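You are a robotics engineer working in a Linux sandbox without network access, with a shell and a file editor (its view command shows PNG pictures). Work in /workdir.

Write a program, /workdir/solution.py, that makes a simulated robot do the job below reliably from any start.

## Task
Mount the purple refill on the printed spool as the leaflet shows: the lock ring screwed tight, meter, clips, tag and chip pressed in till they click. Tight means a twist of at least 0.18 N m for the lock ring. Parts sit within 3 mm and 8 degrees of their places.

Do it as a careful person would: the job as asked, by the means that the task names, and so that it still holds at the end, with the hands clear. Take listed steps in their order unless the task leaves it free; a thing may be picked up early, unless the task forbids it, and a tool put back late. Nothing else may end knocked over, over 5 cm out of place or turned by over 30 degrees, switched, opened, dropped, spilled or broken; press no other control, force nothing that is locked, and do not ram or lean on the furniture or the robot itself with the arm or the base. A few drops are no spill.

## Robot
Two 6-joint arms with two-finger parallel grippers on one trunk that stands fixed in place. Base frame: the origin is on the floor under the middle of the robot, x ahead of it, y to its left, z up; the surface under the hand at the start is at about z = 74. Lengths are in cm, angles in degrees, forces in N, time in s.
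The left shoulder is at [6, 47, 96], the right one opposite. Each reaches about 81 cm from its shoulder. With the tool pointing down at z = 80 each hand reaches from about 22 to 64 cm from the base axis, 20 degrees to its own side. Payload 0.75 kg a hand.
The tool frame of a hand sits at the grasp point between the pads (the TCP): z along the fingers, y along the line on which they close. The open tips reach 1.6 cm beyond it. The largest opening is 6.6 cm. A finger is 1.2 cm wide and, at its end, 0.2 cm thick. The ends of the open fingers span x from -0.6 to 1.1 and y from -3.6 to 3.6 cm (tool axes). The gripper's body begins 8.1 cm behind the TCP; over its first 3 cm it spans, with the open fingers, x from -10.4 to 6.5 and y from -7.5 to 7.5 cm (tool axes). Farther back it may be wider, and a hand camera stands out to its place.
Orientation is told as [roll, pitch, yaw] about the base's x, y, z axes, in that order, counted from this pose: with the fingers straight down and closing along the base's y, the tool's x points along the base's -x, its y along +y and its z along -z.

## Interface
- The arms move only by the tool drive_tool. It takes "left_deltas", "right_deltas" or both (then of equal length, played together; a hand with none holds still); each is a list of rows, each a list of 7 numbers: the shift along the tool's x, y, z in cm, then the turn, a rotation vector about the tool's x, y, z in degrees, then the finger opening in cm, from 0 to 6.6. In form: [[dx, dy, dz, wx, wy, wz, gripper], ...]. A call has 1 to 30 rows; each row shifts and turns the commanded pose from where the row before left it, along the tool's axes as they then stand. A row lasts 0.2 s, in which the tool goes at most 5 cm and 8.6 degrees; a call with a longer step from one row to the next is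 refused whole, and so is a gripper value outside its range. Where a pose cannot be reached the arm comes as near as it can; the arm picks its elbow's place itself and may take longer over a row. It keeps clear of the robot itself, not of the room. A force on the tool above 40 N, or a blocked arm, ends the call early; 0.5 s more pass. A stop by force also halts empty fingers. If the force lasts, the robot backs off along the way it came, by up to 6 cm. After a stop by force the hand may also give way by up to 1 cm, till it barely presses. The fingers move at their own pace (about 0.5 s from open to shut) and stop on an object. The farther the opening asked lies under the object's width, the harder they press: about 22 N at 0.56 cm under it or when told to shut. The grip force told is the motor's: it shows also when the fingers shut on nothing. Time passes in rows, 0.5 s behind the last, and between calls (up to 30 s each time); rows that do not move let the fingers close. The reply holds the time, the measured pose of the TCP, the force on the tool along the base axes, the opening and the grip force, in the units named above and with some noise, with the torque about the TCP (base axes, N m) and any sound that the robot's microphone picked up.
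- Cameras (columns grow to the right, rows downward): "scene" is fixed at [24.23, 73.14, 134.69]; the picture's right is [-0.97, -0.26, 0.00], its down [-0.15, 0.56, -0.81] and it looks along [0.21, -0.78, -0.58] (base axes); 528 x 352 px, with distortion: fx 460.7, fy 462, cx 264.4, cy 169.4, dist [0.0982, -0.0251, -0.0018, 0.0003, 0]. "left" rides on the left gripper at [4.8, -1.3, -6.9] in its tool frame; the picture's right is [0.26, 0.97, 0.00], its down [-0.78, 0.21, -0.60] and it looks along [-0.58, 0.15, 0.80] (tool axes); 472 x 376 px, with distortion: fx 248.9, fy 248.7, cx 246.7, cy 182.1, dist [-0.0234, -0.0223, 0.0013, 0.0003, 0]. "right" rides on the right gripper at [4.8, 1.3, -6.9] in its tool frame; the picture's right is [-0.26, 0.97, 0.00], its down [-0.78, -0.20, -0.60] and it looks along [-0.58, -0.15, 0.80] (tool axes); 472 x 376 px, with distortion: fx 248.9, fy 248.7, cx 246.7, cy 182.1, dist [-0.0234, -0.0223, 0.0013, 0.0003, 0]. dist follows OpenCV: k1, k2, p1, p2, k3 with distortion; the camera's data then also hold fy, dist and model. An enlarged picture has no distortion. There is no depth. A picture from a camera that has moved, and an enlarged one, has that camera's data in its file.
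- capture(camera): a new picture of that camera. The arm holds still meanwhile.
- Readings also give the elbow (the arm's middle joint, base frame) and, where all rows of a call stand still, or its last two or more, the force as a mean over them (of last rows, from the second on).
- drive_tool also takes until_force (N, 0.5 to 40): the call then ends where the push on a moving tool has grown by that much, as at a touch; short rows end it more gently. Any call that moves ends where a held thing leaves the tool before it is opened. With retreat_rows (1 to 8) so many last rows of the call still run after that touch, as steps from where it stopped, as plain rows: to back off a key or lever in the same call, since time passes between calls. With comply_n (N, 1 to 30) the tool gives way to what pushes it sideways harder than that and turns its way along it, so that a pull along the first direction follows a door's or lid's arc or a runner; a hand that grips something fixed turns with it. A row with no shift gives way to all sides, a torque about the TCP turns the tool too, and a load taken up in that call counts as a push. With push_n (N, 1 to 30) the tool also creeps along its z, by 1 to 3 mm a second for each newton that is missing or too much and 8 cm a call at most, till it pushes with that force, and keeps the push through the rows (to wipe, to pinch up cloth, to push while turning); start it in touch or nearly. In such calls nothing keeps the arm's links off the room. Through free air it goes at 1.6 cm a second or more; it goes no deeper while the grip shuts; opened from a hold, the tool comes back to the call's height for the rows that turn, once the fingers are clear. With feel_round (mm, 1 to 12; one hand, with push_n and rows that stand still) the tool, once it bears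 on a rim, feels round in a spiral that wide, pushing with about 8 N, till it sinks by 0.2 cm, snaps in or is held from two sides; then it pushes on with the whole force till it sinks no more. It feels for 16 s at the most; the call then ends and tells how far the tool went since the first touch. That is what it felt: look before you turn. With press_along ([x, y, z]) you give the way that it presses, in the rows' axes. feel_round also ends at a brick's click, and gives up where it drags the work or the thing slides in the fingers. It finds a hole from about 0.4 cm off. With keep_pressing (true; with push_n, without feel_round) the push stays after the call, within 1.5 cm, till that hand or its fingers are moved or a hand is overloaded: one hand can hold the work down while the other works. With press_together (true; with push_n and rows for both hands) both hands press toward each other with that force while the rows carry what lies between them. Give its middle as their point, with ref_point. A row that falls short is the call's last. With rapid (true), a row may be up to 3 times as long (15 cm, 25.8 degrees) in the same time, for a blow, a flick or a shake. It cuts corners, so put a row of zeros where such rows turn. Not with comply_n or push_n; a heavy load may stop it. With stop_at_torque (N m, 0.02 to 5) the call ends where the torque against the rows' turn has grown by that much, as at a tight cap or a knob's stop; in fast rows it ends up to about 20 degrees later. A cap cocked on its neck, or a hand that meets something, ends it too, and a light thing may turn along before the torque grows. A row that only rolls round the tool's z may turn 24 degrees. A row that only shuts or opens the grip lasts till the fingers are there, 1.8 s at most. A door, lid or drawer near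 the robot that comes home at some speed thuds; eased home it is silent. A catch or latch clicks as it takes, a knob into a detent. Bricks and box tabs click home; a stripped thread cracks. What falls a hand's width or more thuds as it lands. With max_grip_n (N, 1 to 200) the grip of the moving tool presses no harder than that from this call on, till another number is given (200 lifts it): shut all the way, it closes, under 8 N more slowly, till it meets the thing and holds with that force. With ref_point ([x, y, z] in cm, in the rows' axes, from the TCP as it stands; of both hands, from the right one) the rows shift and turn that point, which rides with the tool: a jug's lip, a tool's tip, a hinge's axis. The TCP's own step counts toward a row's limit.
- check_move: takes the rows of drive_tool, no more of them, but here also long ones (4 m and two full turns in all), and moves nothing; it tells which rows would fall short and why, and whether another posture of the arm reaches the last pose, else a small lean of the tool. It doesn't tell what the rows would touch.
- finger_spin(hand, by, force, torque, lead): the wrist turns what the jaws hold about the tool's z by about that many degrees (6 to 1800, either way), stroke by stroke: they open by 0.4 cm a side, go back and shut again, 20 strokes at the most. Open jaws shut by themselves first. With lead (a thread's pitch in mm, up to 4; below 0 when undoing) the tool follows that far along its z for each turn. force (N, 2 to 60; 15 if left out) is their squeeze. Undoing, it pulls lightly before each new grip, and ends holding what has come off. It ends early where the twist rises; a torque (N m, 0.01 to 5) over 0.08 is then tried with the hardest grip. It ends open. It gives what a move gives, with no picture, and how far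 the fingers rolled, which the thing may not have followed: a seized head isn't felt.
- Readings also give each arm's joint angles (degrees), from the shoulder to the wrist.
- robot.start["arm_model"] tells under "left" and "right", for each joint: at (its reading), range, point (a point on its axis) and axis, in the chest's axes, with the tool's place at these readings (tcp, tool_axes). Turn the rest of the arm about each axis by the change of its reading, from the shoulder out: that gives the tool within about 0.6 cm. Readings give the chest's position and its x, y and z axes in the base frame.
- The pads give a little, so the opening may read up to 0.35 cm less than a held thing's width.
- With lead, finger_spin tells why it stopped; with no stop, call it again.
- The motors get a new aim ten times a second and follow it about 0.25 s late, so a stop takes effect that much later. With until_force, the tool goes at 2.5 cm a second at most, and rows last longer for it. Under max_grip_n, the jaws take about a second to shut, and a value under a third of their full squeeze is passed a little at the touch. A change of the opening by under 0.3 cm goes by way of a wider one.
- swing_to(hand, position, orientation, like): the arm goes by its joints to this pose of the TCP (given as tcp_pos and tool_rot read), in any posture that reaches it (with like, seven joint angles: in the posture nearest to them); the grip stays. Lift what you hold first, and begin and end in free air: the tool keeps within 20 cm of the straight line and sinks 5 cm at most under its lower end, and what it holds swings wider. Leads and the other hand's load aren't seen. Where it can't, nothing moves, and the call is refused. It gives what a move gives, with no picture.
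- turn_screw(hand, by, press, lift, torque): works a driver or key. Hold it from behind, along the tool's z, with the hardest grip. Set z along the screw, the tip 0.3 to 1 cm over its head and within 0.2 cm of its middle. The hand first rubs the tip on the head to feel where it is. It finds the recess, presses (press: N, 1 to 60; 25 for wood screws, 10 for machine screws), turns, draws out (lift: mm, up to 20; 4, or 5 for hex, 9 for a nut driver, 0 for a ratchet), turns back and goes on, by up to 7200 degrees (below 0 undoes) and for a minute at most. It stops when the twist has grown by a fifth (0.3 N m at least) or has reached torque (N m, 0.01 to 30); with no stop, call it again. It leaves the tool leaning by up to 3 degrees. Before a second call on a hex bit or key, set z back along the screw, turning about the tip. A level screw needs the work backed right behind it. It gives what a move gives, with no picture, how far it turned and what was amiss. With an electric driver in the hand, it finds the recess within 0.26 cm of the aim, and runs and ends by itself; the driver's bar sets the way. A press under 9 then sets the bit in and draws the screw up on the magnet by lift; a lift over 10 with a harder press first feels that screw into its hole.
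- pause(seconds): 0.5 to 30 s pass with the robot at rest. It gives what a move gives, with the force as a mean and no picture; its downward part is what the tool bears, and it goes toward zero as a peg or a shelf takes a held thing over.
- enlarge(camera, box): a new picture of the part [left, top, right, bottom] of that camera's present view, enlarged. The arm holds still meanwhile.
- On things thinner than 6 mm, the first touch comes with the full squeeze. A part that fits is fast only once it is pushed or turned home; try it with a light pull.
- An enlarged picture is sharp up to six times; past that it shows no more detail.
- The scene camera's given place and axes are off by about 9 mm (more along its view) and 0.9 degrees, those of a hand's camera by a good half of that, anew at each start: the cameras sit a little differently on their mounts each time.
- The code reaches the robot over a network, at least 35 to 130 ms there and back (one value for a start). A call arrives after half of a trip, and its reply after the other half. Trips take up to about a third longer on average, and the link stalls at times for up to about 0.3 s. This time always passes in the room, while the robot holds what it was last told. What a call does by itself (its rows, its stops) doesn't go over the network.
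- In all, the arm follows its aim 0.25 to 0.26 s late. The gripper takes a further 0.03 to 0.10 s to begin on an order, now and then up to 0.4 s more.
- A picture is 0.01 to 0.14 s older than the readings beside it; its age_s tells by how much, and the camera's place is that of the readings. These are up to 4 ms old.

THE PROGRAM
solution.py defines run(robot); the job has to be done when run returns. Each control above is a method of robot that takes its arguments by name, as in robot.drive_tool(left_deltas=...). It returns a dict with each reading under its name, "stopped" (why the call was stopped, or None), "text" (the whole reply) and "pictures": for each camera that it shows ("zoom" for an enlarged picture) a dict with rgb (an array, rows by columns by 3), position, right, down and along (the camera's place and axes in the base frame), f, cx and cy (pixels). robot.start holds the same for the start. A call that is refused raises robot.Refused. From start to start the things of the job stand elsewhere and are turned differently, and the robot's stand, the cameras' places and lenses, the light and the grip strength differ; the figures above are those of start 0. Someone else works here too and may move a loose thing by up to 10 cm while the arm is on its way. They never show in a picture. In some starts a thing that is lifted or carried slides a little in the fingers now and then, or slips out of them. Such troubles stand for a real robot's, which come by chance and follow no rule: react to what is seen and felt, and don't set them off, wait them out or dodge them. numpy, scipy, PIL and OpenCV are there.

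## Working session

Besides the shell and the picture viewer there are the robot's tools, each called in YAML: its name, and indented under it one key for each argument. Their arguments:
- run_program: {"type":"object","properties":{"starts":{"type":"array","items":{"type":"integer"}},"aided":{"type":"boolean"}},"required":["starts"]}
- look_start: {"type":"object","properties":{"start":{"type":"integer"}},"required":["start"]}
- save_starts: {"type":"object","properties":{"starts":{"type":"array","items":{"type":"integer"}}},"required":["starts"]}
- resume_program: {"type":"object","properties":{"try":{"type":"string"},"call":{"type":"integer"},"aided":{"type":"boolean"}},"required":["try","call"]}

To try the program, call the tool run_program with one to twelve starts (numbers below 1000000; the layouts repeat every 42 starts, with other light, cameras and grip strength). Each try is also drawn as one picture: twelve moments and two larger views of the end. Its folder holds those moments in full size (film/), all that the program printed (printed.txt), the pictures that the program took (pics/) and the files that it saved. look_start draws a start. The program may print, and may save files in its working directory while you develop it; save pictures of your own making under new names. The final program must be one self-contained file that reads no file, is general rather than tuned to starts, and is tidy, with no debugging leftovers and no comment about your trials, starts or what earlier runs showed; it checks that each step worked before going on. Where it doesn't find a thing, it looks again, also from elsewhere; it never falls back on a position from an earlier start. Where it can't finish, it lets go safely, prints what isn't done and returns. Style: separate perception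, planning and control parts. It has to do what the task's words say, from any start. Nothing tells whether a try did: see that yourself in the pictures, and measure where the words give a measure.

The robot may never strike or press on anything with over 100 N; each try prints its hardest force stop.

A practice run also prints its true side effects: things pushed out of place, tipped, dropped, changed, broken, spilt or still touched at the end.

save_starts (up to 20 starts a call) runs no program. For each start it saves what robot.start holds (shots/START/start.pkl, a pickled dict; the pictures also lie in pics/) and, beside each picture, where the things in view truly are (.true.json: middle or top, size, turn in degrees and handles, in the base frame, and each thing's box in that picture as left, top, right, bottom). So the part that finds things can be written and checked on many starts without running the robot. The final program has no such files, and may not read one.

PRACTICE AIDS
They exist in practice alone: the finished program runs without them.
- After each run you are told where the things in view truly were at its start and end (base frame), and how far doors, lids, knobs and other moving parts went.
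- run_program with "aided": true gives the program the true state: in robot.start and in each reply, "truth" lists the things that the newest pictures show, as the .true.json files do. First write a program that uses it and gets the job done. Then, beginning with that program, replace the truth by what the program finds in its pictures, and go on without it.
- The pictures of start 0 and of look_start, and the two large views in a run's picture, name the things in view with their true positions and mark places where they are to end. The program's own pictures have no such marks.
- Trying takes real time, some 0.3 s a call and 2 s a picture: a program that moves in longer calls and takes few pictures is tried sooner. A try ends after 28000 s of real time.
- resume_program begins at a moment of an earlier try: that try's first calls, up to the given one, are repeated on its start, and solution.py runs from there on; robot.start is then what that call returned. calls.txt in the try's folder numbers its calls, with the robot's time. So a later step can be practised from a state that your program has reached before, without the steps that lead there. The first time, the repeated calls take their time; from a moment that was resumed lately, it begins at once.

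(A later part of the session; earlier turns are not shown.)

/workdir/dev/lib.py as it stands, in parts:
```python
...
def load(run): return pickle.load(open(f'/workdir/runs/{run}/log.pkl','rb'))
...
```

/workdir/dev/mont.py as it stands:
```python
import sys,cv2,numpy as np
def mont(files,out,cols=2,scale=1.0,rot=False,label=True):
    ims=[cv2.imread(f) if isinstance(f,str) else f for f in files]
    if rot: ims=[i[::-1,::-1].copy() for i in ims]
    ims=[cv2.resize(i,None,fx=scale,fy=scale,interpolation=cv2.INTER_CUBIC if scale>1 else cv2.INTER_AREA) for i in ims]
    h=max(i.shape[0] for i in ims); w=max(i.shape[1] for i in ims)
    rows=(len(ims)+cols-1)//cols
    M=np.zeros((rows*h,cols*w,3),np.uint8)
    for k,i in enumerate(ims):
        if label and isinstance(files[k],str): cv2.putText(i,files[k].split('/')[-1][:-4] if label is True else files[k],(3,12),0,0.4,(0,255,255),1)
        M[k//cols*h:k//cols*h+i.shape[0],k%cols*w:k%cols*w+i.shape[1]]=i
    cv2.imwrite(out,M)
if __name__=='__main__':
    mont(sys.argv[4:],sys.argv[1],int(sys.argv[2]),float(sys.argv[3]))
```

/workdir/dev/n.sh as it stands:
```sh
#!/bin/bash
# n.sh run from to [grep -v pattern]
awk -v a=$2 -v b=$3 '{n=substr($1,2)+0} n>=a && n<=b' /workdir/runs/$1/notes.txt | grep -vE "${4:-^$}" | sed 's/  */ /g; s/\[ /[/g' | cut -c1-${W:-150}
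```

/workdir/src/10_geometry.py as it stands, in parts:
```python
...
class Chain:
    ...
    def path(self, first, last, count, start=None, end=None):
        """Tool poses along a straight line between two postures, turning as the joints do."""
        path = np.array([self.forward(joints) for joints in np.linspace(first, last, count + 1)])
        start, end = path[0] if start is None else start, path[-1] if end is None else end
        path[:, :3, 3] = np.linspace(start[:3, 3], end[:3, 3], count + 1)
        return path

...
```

run_program:
  starts: [3,5,10,21]
  aided: true

```text
start 3: the program ran to its end; ended at 1740 s after 1217 calls; force stops 0; side effects: none; picture: runs/032_start3/film.png
truly, at the start (base frame, cm): spool hub middle [57.6, 7.6, 77.5], turned 172.0 degrees; refill coil middle [59.0, 30.2, 76.1], turned 7.0 degrees; spool flange middle [55.8, -10.6, 74.6], turned 180.0 degrees; desiccant pod middle [32.3, 19.3, 76.8], turned -102.0 degrees; lock ring middle [35.2, -2.7, 74.6], turned -85.0 degrees; humidity meter middle [38.8, 18.5, 74.8], turned -4.0 degrees; filament clip middle [41.0, -7.7, 74.6], turned 141.0 degrees; filament clip middle [45.8, 2.2, 74.6], turned 174.0 degrees; material tag middle [44.5, 18.0, 74.6], turned -105.0 degrees; colour chip middle [37.7, 4.3, 74.6], turned 108.0 degrees; blue pulley middle [47.0, 43.0, 74.8], turned 90.0 degrees; brown mailer right inner wall middle [42.3, 52.9, 74.1], turned to -0.0 degrees (shut 90.0, open 0.0)
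truly, at the end (base frame, cm): spool hub middle [41.1, 31.1, 77.5], turned 63.0 degrees; refill coil middle [41.2, 31.0, 76.5], turned -35.0 degrees; spool flange middle [41.1, 31.1, 79.2], turned 63.0 degrees; desiccant pod middle [41.3, 31.1, 77.2], turned -39.0 degrees; lock ring middle [41.1, 31.1, 80.4], turned 76.0 degrees; humidity meter middle [41.1, 31.1, 81.2], turned -117.0 degrees; filament clip middle [38.3, 25.5, 79.7], turned 62.0 degrees; filament clip middle [44.0, 36.7, 79.7], turned -117.0 degrees; material tag middle [51.3, 9.6, 74.7], turned 123.0 degrees; colour chip middle [37.7, 4.3, 74.6], turned 108.0 degrees; brown mailer right inner wall middle [42.3, 52.9, 74.1], turned to -0.0 degrees (shut 90.0, open 0.0); brown mailer right wall top middle [42.3, 56.2, 74.1], turned to -0.0 degrees (shut 90.0, open 0.0); brown mailer right outer wall middle [42.3, 59.6, 74.1], turned to -0.0 degrees (shut 90.0, open 0.0); brown mailer right front ear middle [34.2, 60.8, 74.1], turned to -0.0 degrees (shut 90.0, open 0.0); brown mailer right lid wing middle [58.6, 61.6, 74.1], turned to 0.0 degrees (shut 90.0, open 0.0); leaflet middle [81.2, 10.8, 87.3], turned -103.0 degrees
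truly, parts that move: brown mailer right inner wall turns from 90 (shut) to 0 (open) degrees: -0 at the start, -0 to -0 on the way, -0 at the end; brown mailer right wall top turns from 90 (shut) to 0 (open) degrees: -0 at the start, -0 to -0 on the way, -0 at the end; brown mailer right outer wall turns from 90 (shut) to 0 (open) degrees: -0 at the start, -0 to -0 on the way, -0 at the end; brown mailer right front ear turns from 90 (shut) to 0 (open) degrees: -0 at the start, -0 to -0 on the way, -0 at the end; brown mailer right lid wing turns from 90 (shut) to 0 (open) degrees: 0 at the start, 0 to 0 on the way, 0 at the end; brown mailer right back ear turns from 90 (shut) to 0 (open) degrees: 0 at the start, 0 to 0 on the way, 0 at the end; brown mailer front wall turns from 90 (shut) to 0 (open) degrees: 0 at the start, 0 to 0 on the way, 0 at the end
#239 Trouble with the flange: the flange slipped out of the fingers.
#315 Trouble with the flange: the flange slipped out of the fingers.
#391 Trouble with the flange: the flange slipped out of the fingers.
#543 Trouble with the lock ring: the lock ring is not on its seat.
#830 Trouble with the meter: the meter slipped out of the fingers.
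#840 Trouble with the meter: the meter is not where it was.
#925 Trouble with the clip: the clip slipped out of the fingers.
#1066 Trouble with the tag: the tag slipped out of the fingers.
#1082 Trouble with the tag: the fingers did not get hold of the tag.
#1098 Trouble with the tag: the fingers did not get hold of the tag.
#1111 Trouble with the tag: the fingers did not get hold of the tag.
#1120 Trouble with the tag: the tag is not where it was.
#1131 Trouble with the tag: the tag is not where it was.
#1144 Trouble with clearing the hands: the fingers did not get hold of the tag.
#1159 Trouble with clearing the hands: the fingers did not get hold of the tag.
#1172 Trouble with clearing the hands: the fingers did not get hold of the tag.
#1186 Trouble with clearing the hands: the fingers did not get hold of the tag.
#1201 Trouble with clearing the hands: the fingers did not get hold of the tag.
#1217 Trouble with clearing the hands: the fingers did not get hold of the tag.
#1217 Not done: the tag, the chip.
t=1740 calls=1217

start 5: the program ran to its end; ended at 1373 s after 954 calls; force stops 0; side effects: none; picture: runs/032_start5/film.png
truly, at the start (base frame, cm): spool hub middle [50.8, 7.5, 77.5], turned 57.0 degrees; refill coil middle [52.6, 26.2, 76.1], turned -100.0 degrees; spool flange middle [47.7, -14.3, 74.6], turned 33.0 degrees; desiccant pod middle [28.0, -14.2, 76.8], turned 107.0 degrees; lock ring middle [32.9, -2.3, 74.6], turned -91.0 degrees; humidity meter middle [34.7, 29.3, 74.8], turned -51.0 degrees; filament clip middle [25.9, -9.1, 74.6], turned 3.0 degrees; filament clip middle [31.1, 19.2, 74.6], turned 51.0 degrees; material tag middle [32.3, -8.5, 74.6], turned 32.0 degrees; colour chip middle [30.1, 15.4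, 74.6], turned -81.0 degrees; blue pulley middle [42.0, 38.0, 74.8], turned 90.0 degrees; brown mailer right inner wall middle [37.3, 47.9, 74.1], turned to -0.0 degrees (shut 90.0, open 0.0); folded blue t-shirt middle [60.0, -39.8, 77.1], turned -89.0 degrees; folded blue t-shirt middle [60.8, -39.3, 75.0], turned -91.0 degrees; brown mailer right wall top middle [37.3, 51.2, 74.1], turned to -0.0 degrees (shut 90.0, open 0.0); leaflet middle [76.4, 4.2, 87.3], turned -80.0 degrees
truly, at the end (base frame, cm): spool hub middle [41.8, 14.2, 77.5], turned 90.0 degrees; refill coil middle [41.7, 14.2, 76.5], turned -115.0 degrees; spool flange middle [42.8, 7.4, 78.4], turned 97.0 degrees; desiccant pod middle [28.0, -14.2, 76.8], turned 107.0 degrees; lock ring middle [32.9, -2.3, 74.6], turned -91.0 degrees; humidity meter middle [34.7, 29.3, 74.8], turned -51.0 degrees; filament clip middle [25.9, -9.1, 74.6], turned 3.0 degrees; filament clip middle [31.1, 19.2, 74.6], turned 51.0 degrees; material tag middle [32.3, -8.5, 74.6], turned 32.0 degrees; colour chip middle [30.1, 15.4, 74.6], turned -81.0 degrees; blue pulley middle [42.0, 38.0, 74.8], turned 90.0 degrees; brown mailer right inner wall middle [37.3, 47.9, 74.1], turned to -0.0 degrees (shut 90.0, open 0.0); brown mailer right wall top middle [37.3, 51.2, 74.1], turned to -0.0 degrees (shut 90.0, open 0.0); brown mailer right front ear middle [29.2, 55.8, 74.1], turned to -0.0 degrees (shut 90.0, open 0.0); brown mailer right outer wall middle [37.3, 54.6, 74.1], turned to -0.0 degrees (shut 90.0, open 0.0); brown mailer right back ear middle [45.4, 55.8, 74.1], turned to 0.0 degrees (shut 90.0, open 0.0)
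truly, parts that move: brown mailer right inner wall turns from 90 (shut) to 0 (open) degrees: -0 at the start, -0 to -0 on the way, -0 at the end; brown mailer right wall top turns from 90 (shut) to 0 (open) degrees: -0 at the start, -0 to -0 on the way, -0 at the end; brown mailer right back ear turns from 90 (shut) to 0 (open) degrees: 0 at the start, 0 to 0 on the way, 0 at the end; brown mailer right outer wall turns from 90 (shut) to 0 (open) degrees: -0 at the start, -0 to -0 on the way, -0 at the end; brown mailer right front ear turns from 90 (shut) to 0 (open) degrees: -0 at the start, -0 to -0 on the way, -0 at the end; brown mailer right lid wing turns from 90 (shut) to 0 (open) degrees: 0 at the start, 0 to 0 on the way, 0 at the end
#196 Trouble with the flange: the flange slipped out of the fingers.
#306 Trouble with the flange: the flange is not on its seat.
#471 Trouble with the flange: the flange is nowhere to be seen.
#630 Trouble with the flange: the flange is nowhere to be seen.
#788 Trouble with the flange: the flange is nowhere to be seen.
#946 Trouble with the flange: the flange is nowhere to be seen.
#954 Not done: the flange, the lock ring, screwing the lock ring tight, the pod, the meter, the clip, the clip, the tag, the chip.
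t=1373 calls=954

start 10: the program ran to its end; ended at 1165 s after 852 calls; force stops 0; side effects: none; picture: runs/032_start10/film.png
truly, at the start (base frame, cm): spool hub middle [47.5, 12.7, 77.5], turned 135.0 degrees; refill coil middle [49.6, 30.9, 76.1], turned 83.0 degrees; spool flange middle [51.6, -6.2, 74.6], turned 94.0 degrees; desiccant pod middle [32.2, 15.9, 76.8], turned 23.0 degrees; lock ring middle [26.9, 2.3, 74.6], turned -94.0 degrees; humidity meter middle [28.2, 37.0, 74.8], turned -142.0 degrees; filament clip middle [31.2, -3.8, 74.6], turned 89.0 degrees; filament clip middle [34.7, -8.0, 74.6], turned 135.0 degrees; material tag middle [38.4, -13.7, 74.6], turned 54.0 degrees; colour chip middle [33.4, 2.0, 74.6], turned 120.0 degrees; blue pulley middle [42.0, 43.0, 74.8], turned 90.0 degrees; folded blue t-shirt middle [60.0, -34.8, 77.1], turned -89.0 degrees; folded blue t-shirt middle [60.8, -34.3, 75.0], turned -91.0 degrees; leaflet middle [72.7, 10.6, 87.3], turned -83.0 degrees
truly, at the end (base frame, cm): spool hub middle [47.5, 12.7, 77.5], turned 135.0 degrees; refill coil middle [47.7, 12.7, 76.5], turned 22.0 degrees; spool flange middle [44.8, 6.6, 78.4], turned 125.0 degrees; desiccant pod middle [32.2, 15.9, 76.8], turned 23.0 degrees; lock ring middle [26.9, 2.3, 74.6], turned -94.0 degrees; humidity meter middle [28.2, 37.0, 74.8], turned -142.0 degrees; filament clip middle [31.2, -3.8, 74.6], turned 89.0 degrees; filament clip middle [34.7, -8.0, 74.6], turned 135.0 degrees; material tag middle [38.4, -13.7, 74.6], turned 54.0 degrees; colour chip middle [33.4, 2.0, 74.6], turned 120.0 degrees; blue pulley middle [42.0, 43.0, 74.8], turned 90.0 degrees; brown mailer right inner wall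 middle [37.3, 52.9, 74.1], turned to -0.0 degrees (shut 90.0, open 0.0); brown mailer right wall top middle [37.3, 56.2, 74.1], turned to -0.0 degrees (shut 90.0, open 0.0); brown mailer right front ear middle [29.2, 60.8, 74.1], turned to -0.0 degrees (shut 90.0, open 0.0); brown mailer right outer wall middle [37.3, 59.6, 74.1], turned to -0.0 degrees (shut 90.0, open 0.0); brown mailer right back ear middle [45.4, 60.8, 74.1], turned to 0.0 degrees (shut 90.0, open 0.0)
truly, parts that move: brown mailer right inner wall turns from 90 (shut) to 0 (open) degrees: -0 at the start, -0 to -0 on the way, -0 at the end; brown mailer right wall top turns from 90 (shut) to 0 (open) degrees: -0 at the start, -0 to -0 on the way, -0 at the end; brown mailer right back ear turns from 90 (shut) to 0 (open) degrees: 0 at the start, 0 to 0 on the way, 0 at the end; brown mailer right outer wall turns from 90 (shut) to 0 (open) degrees: -0 at the start, -0 to -0 on the way, -0 at the end; brown mailer right lid wing turns from 90 (shut) to 0 (open) degrees: 0 at the start, 0 to 0 on the way, 0 at the end; brown mailer right front ear turns from 90 (shut) to 0 (open) degrees: -0 at the start, -0 to -0 on the way, -0 at the end
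#181 Trouble with the flange: the flange is not on its seat.
#342 Trouble with the flange: the flange is nowhere to be seen.
#427 Trouble with the flange: the flange slipped out of the fingers.
#512 Trouble with the flange: the flange is not on its seat.
#680 Trouble with the flange: the flange is nowhere to be seen.
#845 Trouble with the flange: the flange is nowhere to be seen.
#852 Not done: the flange, the lock ring, screwing the lock ring tight, the pod, the meter, the clip, the clip, the tag, the chip.
t=1165 calls=852

start 21: the program ran to its end; ended at 1172 s after 985 calls; force stops 0; side effects: none; picture: runs/032_start21/film.png
truly, at the start (base frame, cm): spool hub middle [48.6, 0.5, 77.5], turned 95.0 degrees; refill coil middle [50.3, 21.5, 76.1], turned -177.0 degrees; spool flange middle [45.2, -17.7, 74.6], turned 94.0 degrees; desiccant pod middle [40.1, 17.9, 76.8], turned 62.0 degrees; lock ring middle [31.0, -3.2, 74.6], turned -83.0 degrees; humidity meter middle [29.6, 23.7, 74.8], turned -178.0 degrees; filament clip middle [40.2, 11.6, 74.6], turned -177.0 degrees; filament clip middle [38.2, 24.8, 74.6], turned -123.0 degrees; material tag middle [33.2, 8.0, 74.6], turned -74.0 degrees; colour chip middle [25.4, -2.8, 74.6], turned -95.0 degrees; blue pulley middle [42.0, 33.0, 74.8], turned 90.0 degrees; brown mailer right inner wall middle [37.3, 42.9, 74.1], turned to -0.0 degrees (shut 90.0, open 0.0); brown mailer right wall top middle [37.3, 46.2, 74.1], turned to -0.0 degrees (shut 90.0, open 0.0); brown mailer right outer wall middle [37.3, 49.6, 74.1], turned to -0.0 degrees (shut 90.0, open 0.0); leaflet middle [75.1, 10.7, 87.3], turned -85.0 degrees; brown mailer right front ear middle [29.2, 50.8,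 74.1], turned to -0.0 degrees (shut 90.0, open 0.0)
truly, at the end (base frame, cm): 
truly, parts that move: brown mailer right inner wall turns from 90 (shut) to 0 (open) degrees: -0 at the start, -0 to -0 on the way, -0 at the end; brown mailer right wall top turns from 90 (shut) to 0 (open) degrees: -0 at the start, -0 to -0 on the way, -0 at the end; brown mailer right outer wall turns from 90 (shut) to 0 (open) degrees: -0 at the start, -0 to -0 on the way, -0 at the end; brown mailer right front ear turns from 90 (shut) to 0 (open) degrees: -0 at the start, -0 to -0 on the way, -0 at the end; brown mailer right back ear turns from 90 (shut) to 0 (open) degrees: 0 at the start, 0 to 0 on the way, 0 at the end; brown mailer right lid wing turns from 90 (shut) to 0 (open) degrees: 0 at the start, 0 to 0 on the way, 0 at the end
#149 Trouble with the coil: the coil slipped out of the fingers.
#237 Trouble with the flange: the flange slipped out of the fingers.
#307 Trouble with the flange: the flange slipped out of the fingers.
#393 Trouble with the flange: the flange slipped out of the fingers.
#525 Trouble with the lock ring: the lock ring is not on its seat.
#595 Trouble with the lock ring: the lock ring is not on its seat.
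#689 Trouble with the lock ring: the lock ring is not on its seat.
#776 Trouble with the lock ring: the lock ring is not on its seat.
#868 Trouble with the lock ring: the lock ring is not on its seat.
#957 Trouble with the lock ring: the lock ring is not on its seat.
#985 Not done: the lock ring, screwing the lock ring tight, the pod, the meter, the clip, the clip, the tag, the chip.
t=1172 calls=985
```

```bash
cd /workdir; for s in 3 5 10 21; do echo == $s; grep -E "FORCED|trace|PRINT Tr" runs/032_start$s/notes.txt | sed 's/  */ /g' | cut -c1-130 | head -42; done
```

```text
== 3
#238 FORCED DROP flange r=8.1 (47.97 24.32 83.13 y150.2 l0.2)
#239 PRINT Trouble with the flange: the flange slipped out of the fingers.
#242 trace flange s0.92 c0.96 (49.98 22.37 76.77 y148.9 l21.4) T[-0.37 0.03 3.17 y-0 tilt21]
#242 trace flange s0.90 c0.96 (49.97 22.37 76.77 y-31.2 l21.4) T[-0.37 0.03 3.17 y180 tilt21]
#314 FORCED DROP flange r=7.6 (47.86 25.00 83.05 y150.6 l0.5)
#315 PRINT Trouble with the flange: the flange slipped out of the fingers.
#318 trace flange s0.92 c0.96 (50.20 23.15 76.84 y149.9 l21.8) T[-0.35 0.01 3.34 y-0 tilt22]
#318 trace flange s0.90 c0.96 (50.20 23.15 76.85 y-30.1 l21.8) T[-0.35 0.01 3.35 y180 tilt22]
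#390 FORCED DROP flange r=8.9 (47.04 22.65 83.24 y150.3 l0.6)
#391 PRINT Trouble with the flange: the flange slipped out of the fingers.
#394 trace flange s0.90 c0.96 (48.11 20.96 76.77 y149.9 l21.6) T[-0.38 0.08 3.67 y-1 tilt21]
#394 trace flange s0.86 c0.96 (48.11 20.96 76.77 y-30.1 l21.6) T[-0.38 0.08 3.67 y179 tilt21]
#532 FORCED DROP lock ring r=3.1 (41.54 26.90 82.83 y30.3 l0.2)
#543 PRINT Trouble with the lock ring: the lock ring is not on its seat.
#545 trace lock ring s0.27 c1.00 (42.61 32.43 82.68 y26.1 l34.5) T[0.82 6.80 4.08 y-7 tilt23]
#547 trace lock ring s0.24 c0.70 (42.01 29.70 80.38 y34.4 l32.0) T[0.19 4.06 1.78 y1 tilt23]
#549 trace lock ring s0.99 c1.00 (41.71 26.30 80.59 y31.4 l23.9) T[-0.30 0.15 1.99 y-2 tilt23]
#829 FORCED DROP meter r=3.5 (40.45 27.46 83.04 y62.8 l0.1)
#830 PRINT Trouble with the meter: the meter slipped out of the fingers.
#833 trace meter s0.63 c1.00 (40.97 30.42 80.83 y-3.8 l4.0) T[6.06 9.68 6.83 y43 tilt0]
#835 trace meter s0.72 c0.92 (39.64 28.98 84.17 y8.8 l30.9) T[4.71 8.61 10.17 y56 tilt0]
#840 PRINT Trouble with the meter: the meter is not where it was.
#842 trace meter s0.66 c1.00 (40.56 30.91 80.76 y79.7 l3.3) T[5.70 10.12 6.76 y-53 tilt0]
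#844 trace meter s0.69 c1.00 (41.00 30.54 80.84 y44.0 l1.1) T[6.09 9.72 6.84 y-89 tilt0]
#846 trace meter s0.62 c1.00 (40.96 31.34 80.78 y0.5 l1.8) T[6.07 10.51 6.78 y48 tilt0]
#924 FORCED DROP clip r=1.4 (43.91 34.91 81.44 y63.1 l0.3)
#925 PRINT Trouble with the clip: the clip slipped out of the fingers.
#928 trace clip s0.94 c0.67 (42.77 35.20 78.93 y35.4 l3.5) T[-0.39 -0.01 0.33 y0 tilt0]
#1065 FORCED DROP tag r=4.5 (44.80 24.34 81.28 y63.1 l0.5)
#1066 PRINT Trouble with the tag: the tag slipped out of the fingers.
#1069 trace tag s0.67 c1.00 (44.09 27.21 81.81 y59.8 l33.1) T[-7.11 17.92 7.81 y-63 tilt90]
#1071 trace tag s0.92 c1.00 (44.63 28.24 79.17 y64.0 l6.0) T[-6.61 18.67 5.17 y-59 tilt90]
#1082 PRINT Trouble with the tag: the fingers did not get hold of the tag.
#1085 trace tag s0.96 c0.83 (43.90 29.03 80.40 y65.0 l10.3) T[-7.32 19.36 6.40 y-58 tilt90]
#1098 PRINT Trouble with the tag: the fingers did not get hold of the tag.
#1101 trace tag s0.94 c0.86 (44.13 28.92 79.91 y63.4 l7.1) T[-7.10 19.29 5.91 y-60 tilt90]
#1111 PRINT Trouble with the tag: the fingers did not get hold of the tag.
#1114 trace tag s0.96 c0.80 (43.49 29.10 80.47 y63.2 l11.2) T[-7.71 19.44 6.47 y-60 tilt90]
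#1120 PRINT Trouble with the tag: the tag is not where it was.
#1123 trace tag s0.70 c1.00 (42.42 29.47 82.19 y64.1 l20.4) T[-8.70 19.77 8.19 y-59 tilt90]
#1125 trace tag s0.96 c1.00 (44.73 28.59 80.14 y62.1 l26.9) T[-6.83 18.93 6.14 y-61 tilt90]
#1131 PRINT Trouble with the tag: the tag is not where it was.
== 5
#195 FORCED DROP flange r=8.2 (43.82 6.12 83.11 y90.4 l0.3)
#196 PRINT Trouble with the flange: the flange slipped out of the fingers.
#199 trace flange s0.95 c0.96 (44.00 4.25 76.75 y91.2 l22.6) T[0.27 -0.06 3.35 y1 tilt23]
#199 trace flange s0.92 c0.96 (44.00 4.25 76.76 y-88.7 l22.7) T[0.26 -0.06 3.36 y-179 tilt23]
#298 FORCED DROP flange r=3.1 (42.34 10.92 83.04 y90.4 l0.3)
#306 PRINT Trouble with the flange: the flange is not on its seat.
#308 trace flange s0.32 c0.82 (41.96 14.18 79.54 y120.4 l24.7) T[-0.98 6.59 5.64 y23 tilt35]
#308 trace flange s0.33 c0.85 (41.95 14.17 79.61 y-50.8 l25.1) T[-0.99 6.57 5.71 y-148 tilt35]
#310 trace flange s0.28 c0.77 (41.65 13.74 79.80 y-110.1 l24.5) T[-0.92 6.29 5.90 y153 tilt35]
#310 trace flange s0.28 c0.78 (41.68 13.76 79.68 y70.0 l24.1) T[-0.89 6.30 5.78 y-27 tilt35]
#312 trace flange s0.29 c0.89 (42.76 14.23 81.77 y76.6 l35.4) T[-0.34 6.68 7.87 y-20 tilt35]
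#312 trace flange s0.28 c0.87 (42.82 14.28 81.75 y-101.8 l36.0) T[-0.29 6.73 7.85 y161 tilt35]
#471 PRINT Trouble with the flange: the flange is nowhere to be seen.
#472 trace flange s0.34 c0.83 (41.92 14.22 79.69 y120.5 l25.0) T[-1.02 6.63 5.79 y24 tilt35]
#472 trace flange s0.32 c0.84 (41.91 14.21 79.67 y-59.6 l25.0) T[-1.03 6.61 5.77 y-157 tilt35]
#474 trace flange s0.26 c0.91 (42.46 13.58 81.10 y69.2 l27.3) T[-0.43 6.43 7.20 y-28 tilt35]
#474 trace flange s0.24 c0.92 (42.39 13.49 81.35 y-110.9 l27.8) T[-0.51 6.34 7.45 y152 tilt35]
#476 trace flange s0.32 c0.93 (42.71 14.28 81.42 y-106.9 l27.4) T[-0.35 6.83 7.52 y156 tilt35]
#476 trace flange s0.32 c0.93 (42.69 14.26 81.43 y73.3 l26.8) T[-0.36 6.82 7.53 y-24 tilt35]
#630 PRINT Trouble with the flange: the flange is nowhere to be seen.
#632 trace flange s0.34 c0.83 (41.95 14.15 79.62 y129.1 l25.3) T[-0.99 6.55 5.72 y32 tilt35]
#632 trace flange s0.34 c0.83 (41.95 14.15 79.59 y-50.7 l25.1) T[-0.99 6.55 5.69 y-148 tilt35]
#634 trace flange s0.27 c0.64 (42.55 13.47 79.37 y65.5 l32.3) T[-0.21 6.37 5.47 y-31 tilt35]
#634 trace flange s0.29 c0.65 (42.56 13.48 79.53 y-114.4 l33.0) T[-0.21 6.39 5.63 y149 tilt35]
#636 trace flange s0.34 c0.90 (42.70 14.37 82.11 y76.2 l37.6) T[-0.41 6.80 8.21 y-21 tilt35]
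#636 trace flange s0.27 c0.90 (42.72 14.38 82.07 y-102.1 l36.0) T[-0.37 6.82 8.17 y161 tilt35]
#788 PRINT Trouble with the flange: the flange is nowhere to be seen.
#790 trace flange s0.30 c0.94 (41.21 13.36 80.86 y64.4 l12.2) T[-1.48 5.98 6.96 y-33 tilt35]
#790 trace flange s0.24 c0.95 (41.22 13.43 81.01 y-116.3 l13.2) T[-1.45 6.06 7.11 y147 tilt35]
#792 trace flange s0.29 c0.91 (42.37 12.31 79.70 y-87.6 l10.1) T[-0.33 4.93 5.80 y175 tilt35]
#792 trace flange s0.27 c0.91 (42.38 12.30 79.76 y92.2 l9.2) T[-0.33 4.91 5.86 y-5 tilt35]
#794 trace flange s0.30 c0.89 (42.76 14.21 81.82 y76.2 l35.3) T[-0.34 6.66 7.92 y-21 tilt35]
#794 trace flange s0.28 c0.89 (42.80 14.24 81.76 y-103.2 l34.0) T[-0.29 6.70 7.86 y160 tilt35]
#946 PRINT Trouble with the flange: the flange is nowhere to be seen.
#948 trace flange s0.30 c0.94 (41.21 13.34 80.91 y64.2 l12.3) T[-1.47 5.96 7.01 y-33 tilt35]
#948 trace flange s0.26 c0.95 (41.21 13.53 81.31 y-117.2 l14.5) T[-1.44 6.14 7.41 y146 tilt35]
#951 trace flange s0.27 c0.68 (40.95 11.93 78.68 y70.1 l27.7) T[-1.65 4.71 4.78 y-27 tilt35]
#951 trace flange s0.24 c0.65 (41.00 11.90 78.61 y-111.4 l28.8) T[-1.60 4.69 4.71 y152 tilt35]
#953 trace flange s0.34 c0.89 (42.70 14.17 81.82 y75.6 l37.0) T[-0.40 6.60 7.92 y-21 tilt35]
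#953 trace flange s0.27 c0.89 (42.73 14.18 81.79 y-104.8 l36.3) T[-0.37 6.63 7.89 y158 tilt35]
== 10
#173 FORCED DROP flange r=3.6 (46.80 8.76 82.99 y134.9 l0.1)
#181 PRINT Trouble with the flange: the flange is not on its seat.
#183 trace flange s0.32 c0.92 (46.15 12.33 81.63 y160.2 l16.5) T[0.21 6.29 9.23 y23 tilt35]
#183 trace flange s0.31 c0.94 (46.14 12.38 81.71 y-19.7 l16.9) T[0.20 6.34 9.31 y-157 tilt35]
#185 trace flange s0.23 c0.95 (47.32 11.95 80.07 y-17.5 l22.8) T[1.34 5.75 7.67 y-155 tilt35]
#185 trace flange s0.21 c0.94 (46.96 11.80 80.52 y165.5 l24.5) T[1.03 5.63 8.12 y29 tilt35]
#187 trace flange s0.27 c0.81 (48.65 11.54 83.29 y-65.9 l31.5) T[2.51 5.25 10.89 y157 tilt35]
#187 trace flange s0.34 c0.82 (48.68 11.34 83.07 y114.3 l30.2) T[2.53 5.06 10.67 y-23 tilt35]
#342 PRINT Trouble with the flange: the flange is nowhere to be seen.
#344 trace flange s0.31 c0.94 (46.44 12.00 81.67 y-22.4 l24.1) T[0.56 5.92 9.27 y-159 tilt35]
#344 trace flange s0.31 c0.92 (46.45 12.00 81.67 y157.5 l24.3) T[0.58 5.92 9.27 y21 tilt35]
#346 trace flange s0.27 c0.85 (46.91 9.75 78.93 y-137.5 l20.9) T[0.92 3.57 6.53 y85 tilt35]
#346 trace flange s0.26 c0.87 (46.93 9.78 78.91 y43.6 l20.0) T[0.93 3.61 6.51 y-93 tilt35]
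#348 trace flange s0.36 c0.80 (47.62 13.16 79.73 y136.7 l26.6) T[1.77 7.20 7.33 y-0 tilt35]
#348 trace flange s0.34 c0.86 (47.66 13.17 79.84 y-43.2 l27.0) T[1.81 7.23 7.44 y180 tilt35]
#427 PRINT Trouble with the flange: the flange slipped out of the fingers.
#430 trace flange s0.89 c0.97 (46.15 6.27 77.91 y-49.2 l35.1) T[-0.03 -0.25 5.51 y175 tilt35]
#430 trace flange s0.93 c0.97 (46.15 6.28 77.91 y130.8 l35.1) T[-0.03 -0.25 5.51 y-5 tilt35]
#504 FORCED DROP flange r=3.0 (47.15 9.29 82.86 y135.1 l0.3)
#512 PRINT Trouble with the flange: the flange is not on its seat.
#514 trace flange s0.24 c0.82 (46.69 12.86 80.62 y96.3 l32.6) T[2.09 6.50 8.22 y-29 tilt35]
#514 trace flange s0.24 c0.82 (46.67 12.84 80.59 y-81.9 l31.4) T[2.07 6.46 8.19 y153 tilt35]
#516 trace flange s0.21 c0.90 (46.62 9.04 80.14 y-17.0 l19.4) T[1.96 2.31 7.74 y-142 tilt35]
#516 trace flange s0.20 c0.88 (46.61 9.02 80.16 y164.9 l19.1) T[1.94 2.29 7.76 y40 tilt35]
#518 trace flange s0.33 c0.92 (46.96 12.38 80.32 y151.1 l13.2) T[2.27 5.71 7.92 y26 tilt35]
#518 trace flange s0.34 c0.92 (46.96 12.39 80.32 y-29.1 l13.4) T[2.28 5.72 7.92 y-154 tilt35]
#680 PRINT Trouble with the flange: the flange is nowhere to be seen.
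#682 trace flange s0.28 c0.85 (46.47 12.05 81.12 y-160.3 l30.1) T[1.81 5.20 8.72 y75 tilt35]
#682 trace flange s0.27 c0.87 (46.38 12.14 81.42 y17.2 l32.7) T[1.74 5.27 9.02 y-108 tilt35]
#684 trace flange s0.23 c0.90 (47.85 9.14 80.32 y168.3 l27.3) T[3.30 2.46 7.92 y43 tilt35]
#684 trace flange s0.24 c0.89 (47.89 9.16 80.23 y-12.5 l26.7) T[3.34 2.48 7.83 y-137 tilt35]
#686 trace flange s0.34 c0.66 (46.80 11.69 79.30 y148.1 l16.6) T[2.16 5.04 6.90 y23 tilt35]
#686 trace flange s0.29 c0.77 (46.76 11.76 79.42 y-31.6 l15.7) T[2.11 5.10 7.02 y-157 tilt35]
#845 PRINT Trouble with the flange: the flange is nowhere to be seen.
#847 trace flange s0.31 c0.56 (46.37 12.08 77.96 y-14.7 l12.9) T[1.69 5.52 5.56 y-140 tilt35]
#847 trace flange s0.31 c0.59 (46.28 12.06 77.98 y164.9 l12.5) T[1.60 5.49 5.58 y40 tilt35]
#849 trace flange s0.17 c0.86 (46.94 9.27 80.89 y-131.3 l19.8) T[2.20 2.86 8.49 y104 tilt35]
#849 trace flange s0.18 c0.85 (47.04 9.38 80.49 y49.4 l20.1) T[2.33 2.96 8.09 y-76 tilt35]
#851 trace flange s0.32 c0.93 (46.95 12.73 80.80 y150.6 l13.8) T[2.26 6.05 8.40 y26 tilt35]
#851 trace flange s0.31 c0.91 (46.85 12.50 80.44 y-28.8 l13.6) T[2.17 5.83 8.04 y-154 tilt35]
== 21
#149 PRINT Trouble with the coil: the coil slipped out of the fingers.
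#152 trace coil s0.63 c0.96 (45.73 6.62 83.93 y28.8 l42.6) T[0.45 -19.41 9.93 y0 tilt0]
#154 trace coil s0.21 c1.00 (42.06 10.43 84.28 y31.8 l33.2) T[-3.53 -15.29 10.28 y0 tilt0]
#156 trace coil s0.20 c0.93 (40.41 7.79 84.58 y31.7 l10.4) T[-6.50 -18.53 10.58 y0 tilt0]
#236 FORCED DROP flange r=7.4 (39.77 -10.07 83.07 y89.0 l1.5)
#237 PRINT Trouble with the flange: the flange slipped out of the fingers.
#240 trace flange s0.98 c0.99 (42.12 -13.41 76.48 y85.0 l20.3) T[0.03 -0.17 3.48 y1 tilt21]
#240 trace flange s0.90 c0.99 (42.12 -13.41 76.48 y-94.9 l20.3) T[0.03 -0.18 3.48 y-179 tilt21]
#306 FORCED DROP flange r=11.0 (44.29 -11.15 82.61 y89.8 l0.5)
#307 PRINT Trouble with the flange: the flange slipped out of the fingers.
#310 trace flange s0.97 c1.00 (44.32 -11.85 76.52 y88.3 l20.2) T[-0.02 -0.17 3.52 y1 tilt21]
#310 trace flange s0.89 c1.00 (44.32 -11.85 76.51 y-91.8 l20.1) T[-0.02 -0.17 3.51 y-179 tilt21]
#392 FORCED DROP flange r=9.4 (43.23 -10.48 83.07 y89.7 l0.6)
#393 PRINT Trouble with the flange: the flange slipped out of the fingers.
#396 trace flange s0.97 c1.00 (44.26 -11.52 76.54 y90.0 l20.7) T[0.03 -0.14 3.54 y1 tilt21]
#396 trace flange s0.89 c0.99 (44.26 -11.52 76.54 y-90.0 l20.7) T[0.02 -0.14 3.54 y-179 tilt21]
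#514 FORCED DROP lock ring r=6.7 (34.01 -10.56 82.60 y31.3 l0.4)
#525 PRINT Trouble with the lock ring: the lock ring is not on its seat.
#527 trace lock ring s0.30 c0.86 (34.33 -3.67 84.47 y9.0 l31.7) T[2.18 13.15 10.47 y-9 tilt180]
#529 trace lock ring s0.31 c1.00 (37.27 -4.01 84.02 y59.1 l31.9) T[5.21 12.78 10.02 y11 tilt180]
#531 trace lock ring s0.31 c1.00 (35.62 -5.63 83.14 y45.3 l32.9) T[3.58 10.59 9.14 y-3 tilt180]
#595 PRINT Trouble with the lock ring: the lock ring is not on its seat.
#597 trace lock ring s1.00 c0.83 (35.60 -4.16 79.91 y61.0 l0.7) T[0.10 -0.15 0.11 y0 tilt179]
#689 PRINT Trouble with the lock ring: the lock ring is not on its seat.
#691 trace lock ring s1.00 c0.85 (35.65 -4.18 79.95 y-29.7 l0.4) T[0.05 -0.18 0.15 y-1 tilt180]
#776 PRINT Trouble with the lock ring: the lock ring is not on its seat.
#778 trace lock ring s1.00 c0.85 (35.57 -4.20 79.94 y28.6 l0.2) T[0.07 -0.19 0.14 y-0 tilt180]
#868 PRINT Trouble with the lock ring: the lock ring is not on its seat.
#870 trace lock ring s1.00 c0.81 (35.58 -4.27 79.73 y-30.8 l0.2) T[-0.02 -0.27 -0.07 y-1 tilt180]
#957 PRINT Trouble with the lock ring: the lock ring is not on its seat.
#959 trace lock ring s1.00 c0.85 (35.47 -4.22 79.92 y88.3 l0.1) T[0.07 -0.22 0.12 y-1 tilt180]
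```

```bash
cd /workdir && dev/n.sh 032_start21 125 175 | head -50; grep -n "slipped\|slack" runs/02[5-9]_*/notes.txt runs/03[01]_*/notes.txt | sed 's/  */ /g' | cut -c1-140
```

```text
#126 check_hold hub s0.88 c0.60 (36.08 -3.96 75.77 y90.2 l0.4) [-0. -0. -0.01 0.14 0.04 0.02] T[0.19 -0.08 0.17 y-1 tilt0] open 4.36
#128 descend [0.05 -0.16 0.15]
#131 locate hub s0.92 c0.62 (36.00 -4.10 74.14 y89.6 l0.2) T[0.21 -0.11 0.14 y-0 tilt0]
#131 PRINT Done: the hub.
#131 STEP the coil t=157
#131 survey 
#133 take coil left final=True w=3.1 askew=0.0 from (51.82 25.31 78.85 y-15.0 l0.0) to (34.09 -0.32 83.10 y29.6 l0.2) t=157
#136 locate coil s0.95 c1.00 (50.60 21.30 73.99 y0.0 l0.4) T[0.31 -0.20 -0.01 y0 tilt0]
#139 locate coil s0.98 c0.61 (50.61 21.29 73.94 y0.0 l0.3) T[0.32 -0.21 -0.06 y0 tilt0]
#143 descend [0.09 0.01 0.02]
#144 grab opening 3.13/3.10
#145 check_hold coil s0.89 c0.48 (50.62 21.32 73.99 y-0.0 l0.6) [0.01 -0.01 0.05 0.03 0.34 -0. ] T[0.35 -0.28 -0.01 y0 tilt0] open 3.13
#147 check_hold coil s0.93 c0.48 (50.21 21.45 75.38 y0.0 l1.8) [-0.01 -0. 0. -0.06 0.15 0. ] T[0.37 -0.26 0.08 y0 tilt1] open 3.13
#149 !! drive_tool ['stopped in row 9 (left hand): the held thing left the tool; the commanded pose is now the measured one']
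#149 PRINT Trouble with the coil: the coil slipped out of the fingers.
#152 trace coil s0.63 c0.96 (45.73 6.62 83.93 y28.8 l42.6) T[0.45 -19.41 9.93 y0 tilt0]
#154 trace coil s0.21 c1.00 (42.06 10.43 84.28 y31.8 l33.2) T[-3.53 -15.29 10.28 y0 tilt0]
#156 trace coil s0.20 c0.93 (40.41 7.79 84.58 y31.7 l10.4) T[-6.50 -18.53 10.58 y0 tilt0]
#156 survey 
#159 identify lock ring s1.00 c0.56 (31.78 -17.91 74.17 y0.3 l0.3) T[-0.12 -0.00 0.17 y0 tilt0]
#160 identify meter s0.54 c1.00 (33.38 7.90 73.90 y-74.2 l0.1) T[3.78 -15.80 -0.10 y-76 tilt0]
#161 identify meter s1.00 c1.00 (29.98 23.63 74.18 y1.3 l0.2) T[0.38 -0.08 0.18 y-1 tilt0]
#161 identify tag s0.53 c1.00 (30.07 23.84 74.17 y0.8 l0.1) T[-3.14 15.84 0.17 y75 tilt0]
#162 identify pod s0.99 c1.00 (40.14 17.69 73.99 y-0.0 l0.1) T[0.34 -0.11 -0.01 y0 tilt0]
#163 identify tag s0.99 c1.00 (33.43 7.89 74.13 y-74.2 l0.1) T[0.24 -0.11 0.13 y-0 tilt0]
#163 identify meter s0.54 c1.00 (33.38 7.91 73.88 y-74.2 l0.1) T[3.78 -15.79 -0.12 y-76 tilt0]
#164 identify clip s1.00 c1.00 (40.49 11.44 74.03 y2.8 l0.1) T[0.29 -0.16 0.03 y-0 tilt0]
#165 identify clip s0.99 c1.00 (38.62 24.63 74.00 y56.1 l0.1) T[0.42 -0.17 0.00 y-1 tilt0]
#166 identify chip s1.00 c1.00 (25.52 -2.68 74.16 y-5.9 l0.0) T[0.12 0.12 0.16 y-1 tilt0]
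#169 identify coil s0.96 c1.00 (46.96 25.89 73.97 y31.8 l0.3) T[0.27 -0.11 -0.03 y0 tilt0]
#172 identify hub s0.13 c0.82 (70.85 23.80 74.09 y-29.2 l0.2) T[35.04 27.81 0.09 y-119 tilt0]
#172 identify hub s0.16 c0.83 (70.95 23.68 73.97 y152.2 l0.3) T[35.16 27.68 -0.03 y62 tilt0]
#173 identify flange s0.21 c0.95 (69.81 24.67 74.05 y170.9 l0.1) T[24.61 42.37 0.05 y77 tilt0]
#173 identify flange s0.19 c0.95 (69.78 24.68 74.07 y-9.1 l0.2) T[24.58 42.38 0.07 y-103 tilt0]
runs/025_start0/notes.txt:248:#444 slack 0.2 3.74
runs/025_start0/notes.txt:250:#445 PRINT Trouble with the pod: the pod slipped out of the fingers.
runs/025_start10/notes.txt:96:#184 slack 0.6 5.72
runs/025_start10/notes.txt:98:#185 PRINT Trouble with the flange: the flange slipped out of the fingers.
runs/025_start7/notes.txt:239:#507 PRINT Trouble with the flange: the flange slipped out of the fingers.
runs/025_start7/notes.txt:320:#682 slack 0.1 1.34
runs/025_start7/notes.txt:322:#683 PRINT Trouble with the flange: the flange slipped out of the fingers.
runs/028_start12/notes.txt:131:#301 PRINT Trouble with the flange: the flange slipped out of the fingers.
```

```bash
cd /workdir && dev/n.sh 032_start10 395 440 | head -50; python - <<'EOF'
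import sys; sys.path.insert(0,'dev')
import pickle
L=pickle.load(open('/workdir/runs/032_start21/log.pkl','rb'))
for i in range(140,151):
    n,k,r=L[i]
    if n=='drive_tool':
        h=[x for x in k if 'deltas' in x][0][:-7]
        print(i,h,len(k[h+'_deltas']),r['time_s'],r[h+'_tcp_pos'],r[h+'_opening'],r[h+'_gripper_force'],r['stopped'],r.get('heard'))
EOF
```

```text
#408 identify flange s0.19 c0.98 (70.24 -5.55 73.97 y56.6 l0.2) T[24.14 -11.55 1.57 y-80 tilt35]
#408 identify flange s0.17 c0.98 (70.19 -5.52 73.96 y-124.7 l0.2) T[24.09 -11.52 1.56 y98 tilt35]
#408 identify flange s0.27 c0.92 (72.43 -5.53 76.73 y-116.9 l20.6) T[26.53 -11.49 4.33 y106 tilt35]
#408 identify flange s0.24 c0.94 (72.44 -5.55 76.71 y62.1 l20.7) T[26.54 -11.51 4.31 y-75 tilt35]
#409 identify flange s0.10 c0.97 (76.54 28.36 73.92 y-29.4 l0.1) T[30.44 22.36 1.52 y-166 tilt35]
#409 identify flange s0.09 c0.97 (76.61 28.37 73.87 y148.7 l0.3) T[30.52 22.37 1.47 y12 tilt35]
#409 identify flange s0.16 c1.00 (74.15 27.45 75.81 y126.3 l22.4) T[27.84 21.52 3.41 y-11 tilt35]
#409 identify flange s0.16 c0.99 (74.13 27.43 75.83 y-53.9 l22.5) T[27.82 21.51 3.43 y169 tilt35]
#410 identify flange s0.18 c0.62 (47.55 5.70 73.94 y127.7 l0.1) T[1.45 -0.30 1.54 y-9 tilt35]
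#410 identify flange s0.21 c0.58 (47.54 5.71 73.95 y-52.3 l0.1) T[1.43 -0.29 1.55 y171 tilt35]
#410 identify flange s0.90 c0.99 (46.13 6.30 77.82 y131.5 l35.0) T[-0.04 -0.02 5.42 y-5 tilt35]
#410 identify flange s0.87 c0.99 (46.13 6.30 77.83 y-48.4 l35.0) T[-0.04 -0.02 5.43 y175 tilt35]
#410 identify hub s0.17 c0.62 (47.49 5.31 73.91 y123.4 l0.1) T[-0.01 -7.39 -0.09 y-12 tilt0]
#410 identify hub s0.16 c0.65 (47.50 5.33 74.01 y-56.2 l0.1) T[0.00 -7.37 0.01 y169 tilt0]
#412 locate hub s0.98 c0.28 (47.56 12.33 73.95 y135.3 l0.3) T[0.07 -0.38 -0.05 y0 tilt0]
#412 locate hub s0.92 c0.28 (47.56 12.33 73.95 y-44.8 l0.3) T[0.07 -0.38 -0.05 y-180 tilt0]
#414 take flange left final=True w=5.75 askew=0.0 from (45.86 5.34 79.87 y-94.7 l10.1) to (47.57 12.67 80.70 y-89.7 l25.8) t=557
#416 locate flange s0.91 c0.94 (46.15 6.06 77.89 y131.5 l35.1) T[-0.02 -0.26 5.49 y-5 tilt35]
#419 locate flange s0.88 c0.82 (46.19 6.00 77.88 y131.4 l35.0) T[0.01 -0.32 5.48 y-6 tilt35]
#423 descend [0. 0.13 0.08]
#424 grab opening 5.60/5.75
#425 check_hold flange s0.88 c0.73 (46.25 6.26 77.91 y130.7 l35.5) [0.05 0.26 0.03 -0.01 -1.88 -1.35] T[0.05 -0.36 5.41 y-5 tilt35] open 5.60
#426 slack 0.1 5.7
#427 !! drive_tool ['stopped in row 1 (left hand): the held thing left the tool; the commanded pose is now the measured one']
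#427 PRINT Trouble with the flange: the flange slipped out of the fingers.
#430 trace flange s0.89 c0.97 (46.15 6.27 77.91 y-49.2 l35.1) T[-0.03 -0.25 5.51 y175 tilt35]
#430 trace flange s0.93 c0.97 (46.15 6.28 77.91 y130.8 l35.1) T[-0.03 -0.25 5.51 y-5 tilt35]
#433 take flange right final=False w=5.75 askew=0 from (45.86 5.03 79.70 y86.3 l45.0) to (45.98 -6.02 76.13 y45.0 l10.0) t=593
#436 locate flange s0.98 c1.00 (46.51 6.36 78.00 y130.7 l34.9) T[0.33 -0.16 5.60 y-5 tilt35]
#439 locate flange s0.91 c0.81 (46.47 6.45 78.03 y130.8 l35.2) T[0.30 -0.07 5.63 y-5 tilt35]
140 left 4 166.0 [51.69, 25.93, 79.37] 4.36 0.1 None None
141 left 16 169.8 [51.9, 25.72, 78.8] 4.36 0.1 None None
142 left 16 173.6 [51.54, 25.76, 78.48] 4.36 0.2 None None
143 left 16 177.4 [51.77, 25.82, 78.7] 4.36 0.0 None None
144 left 1 178.3 [51.78, 25.82, 78.71] 3.13 32.8 None None
146 left 4 179.7 [51.45, 25.93, 80.11] 3.13 32.7 None None
148 left 4 181.4 [51.51, 26.0, 87.95] 3.13 32.8 None None
149 left 11 183.7 [40.73, 13.6, 88.92] 0.0 24.7 stopped in row 9 (left hand): the held thing left the tool; the commanded pose is now the measured one None
150 left 2 185.2 [40.64, 13.61, 88.82] 6.59 0.0 None None
```

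```bash
cd /workdir && ls runs/031_start23/o | grep pod; python dev/mont.py /tmp/m.png 3 0.8 $(ls runs/031_start23/o/*pod* | head -6); ls runs/*/o/*leaf* 2>/dev/null | head -2; ls pics | head -30
```

```text
0066_identify_pod.jpg
0397_locate_pod.jpg
0400_locate_pod.jpg
0405_check_hold_pod.jpg
0407_check_hold_pod.jpg
0411_check_hold_pod.jpg
0415_check_hold_pod.jpg
0430_check_seat_pod.jpg
m.png
```

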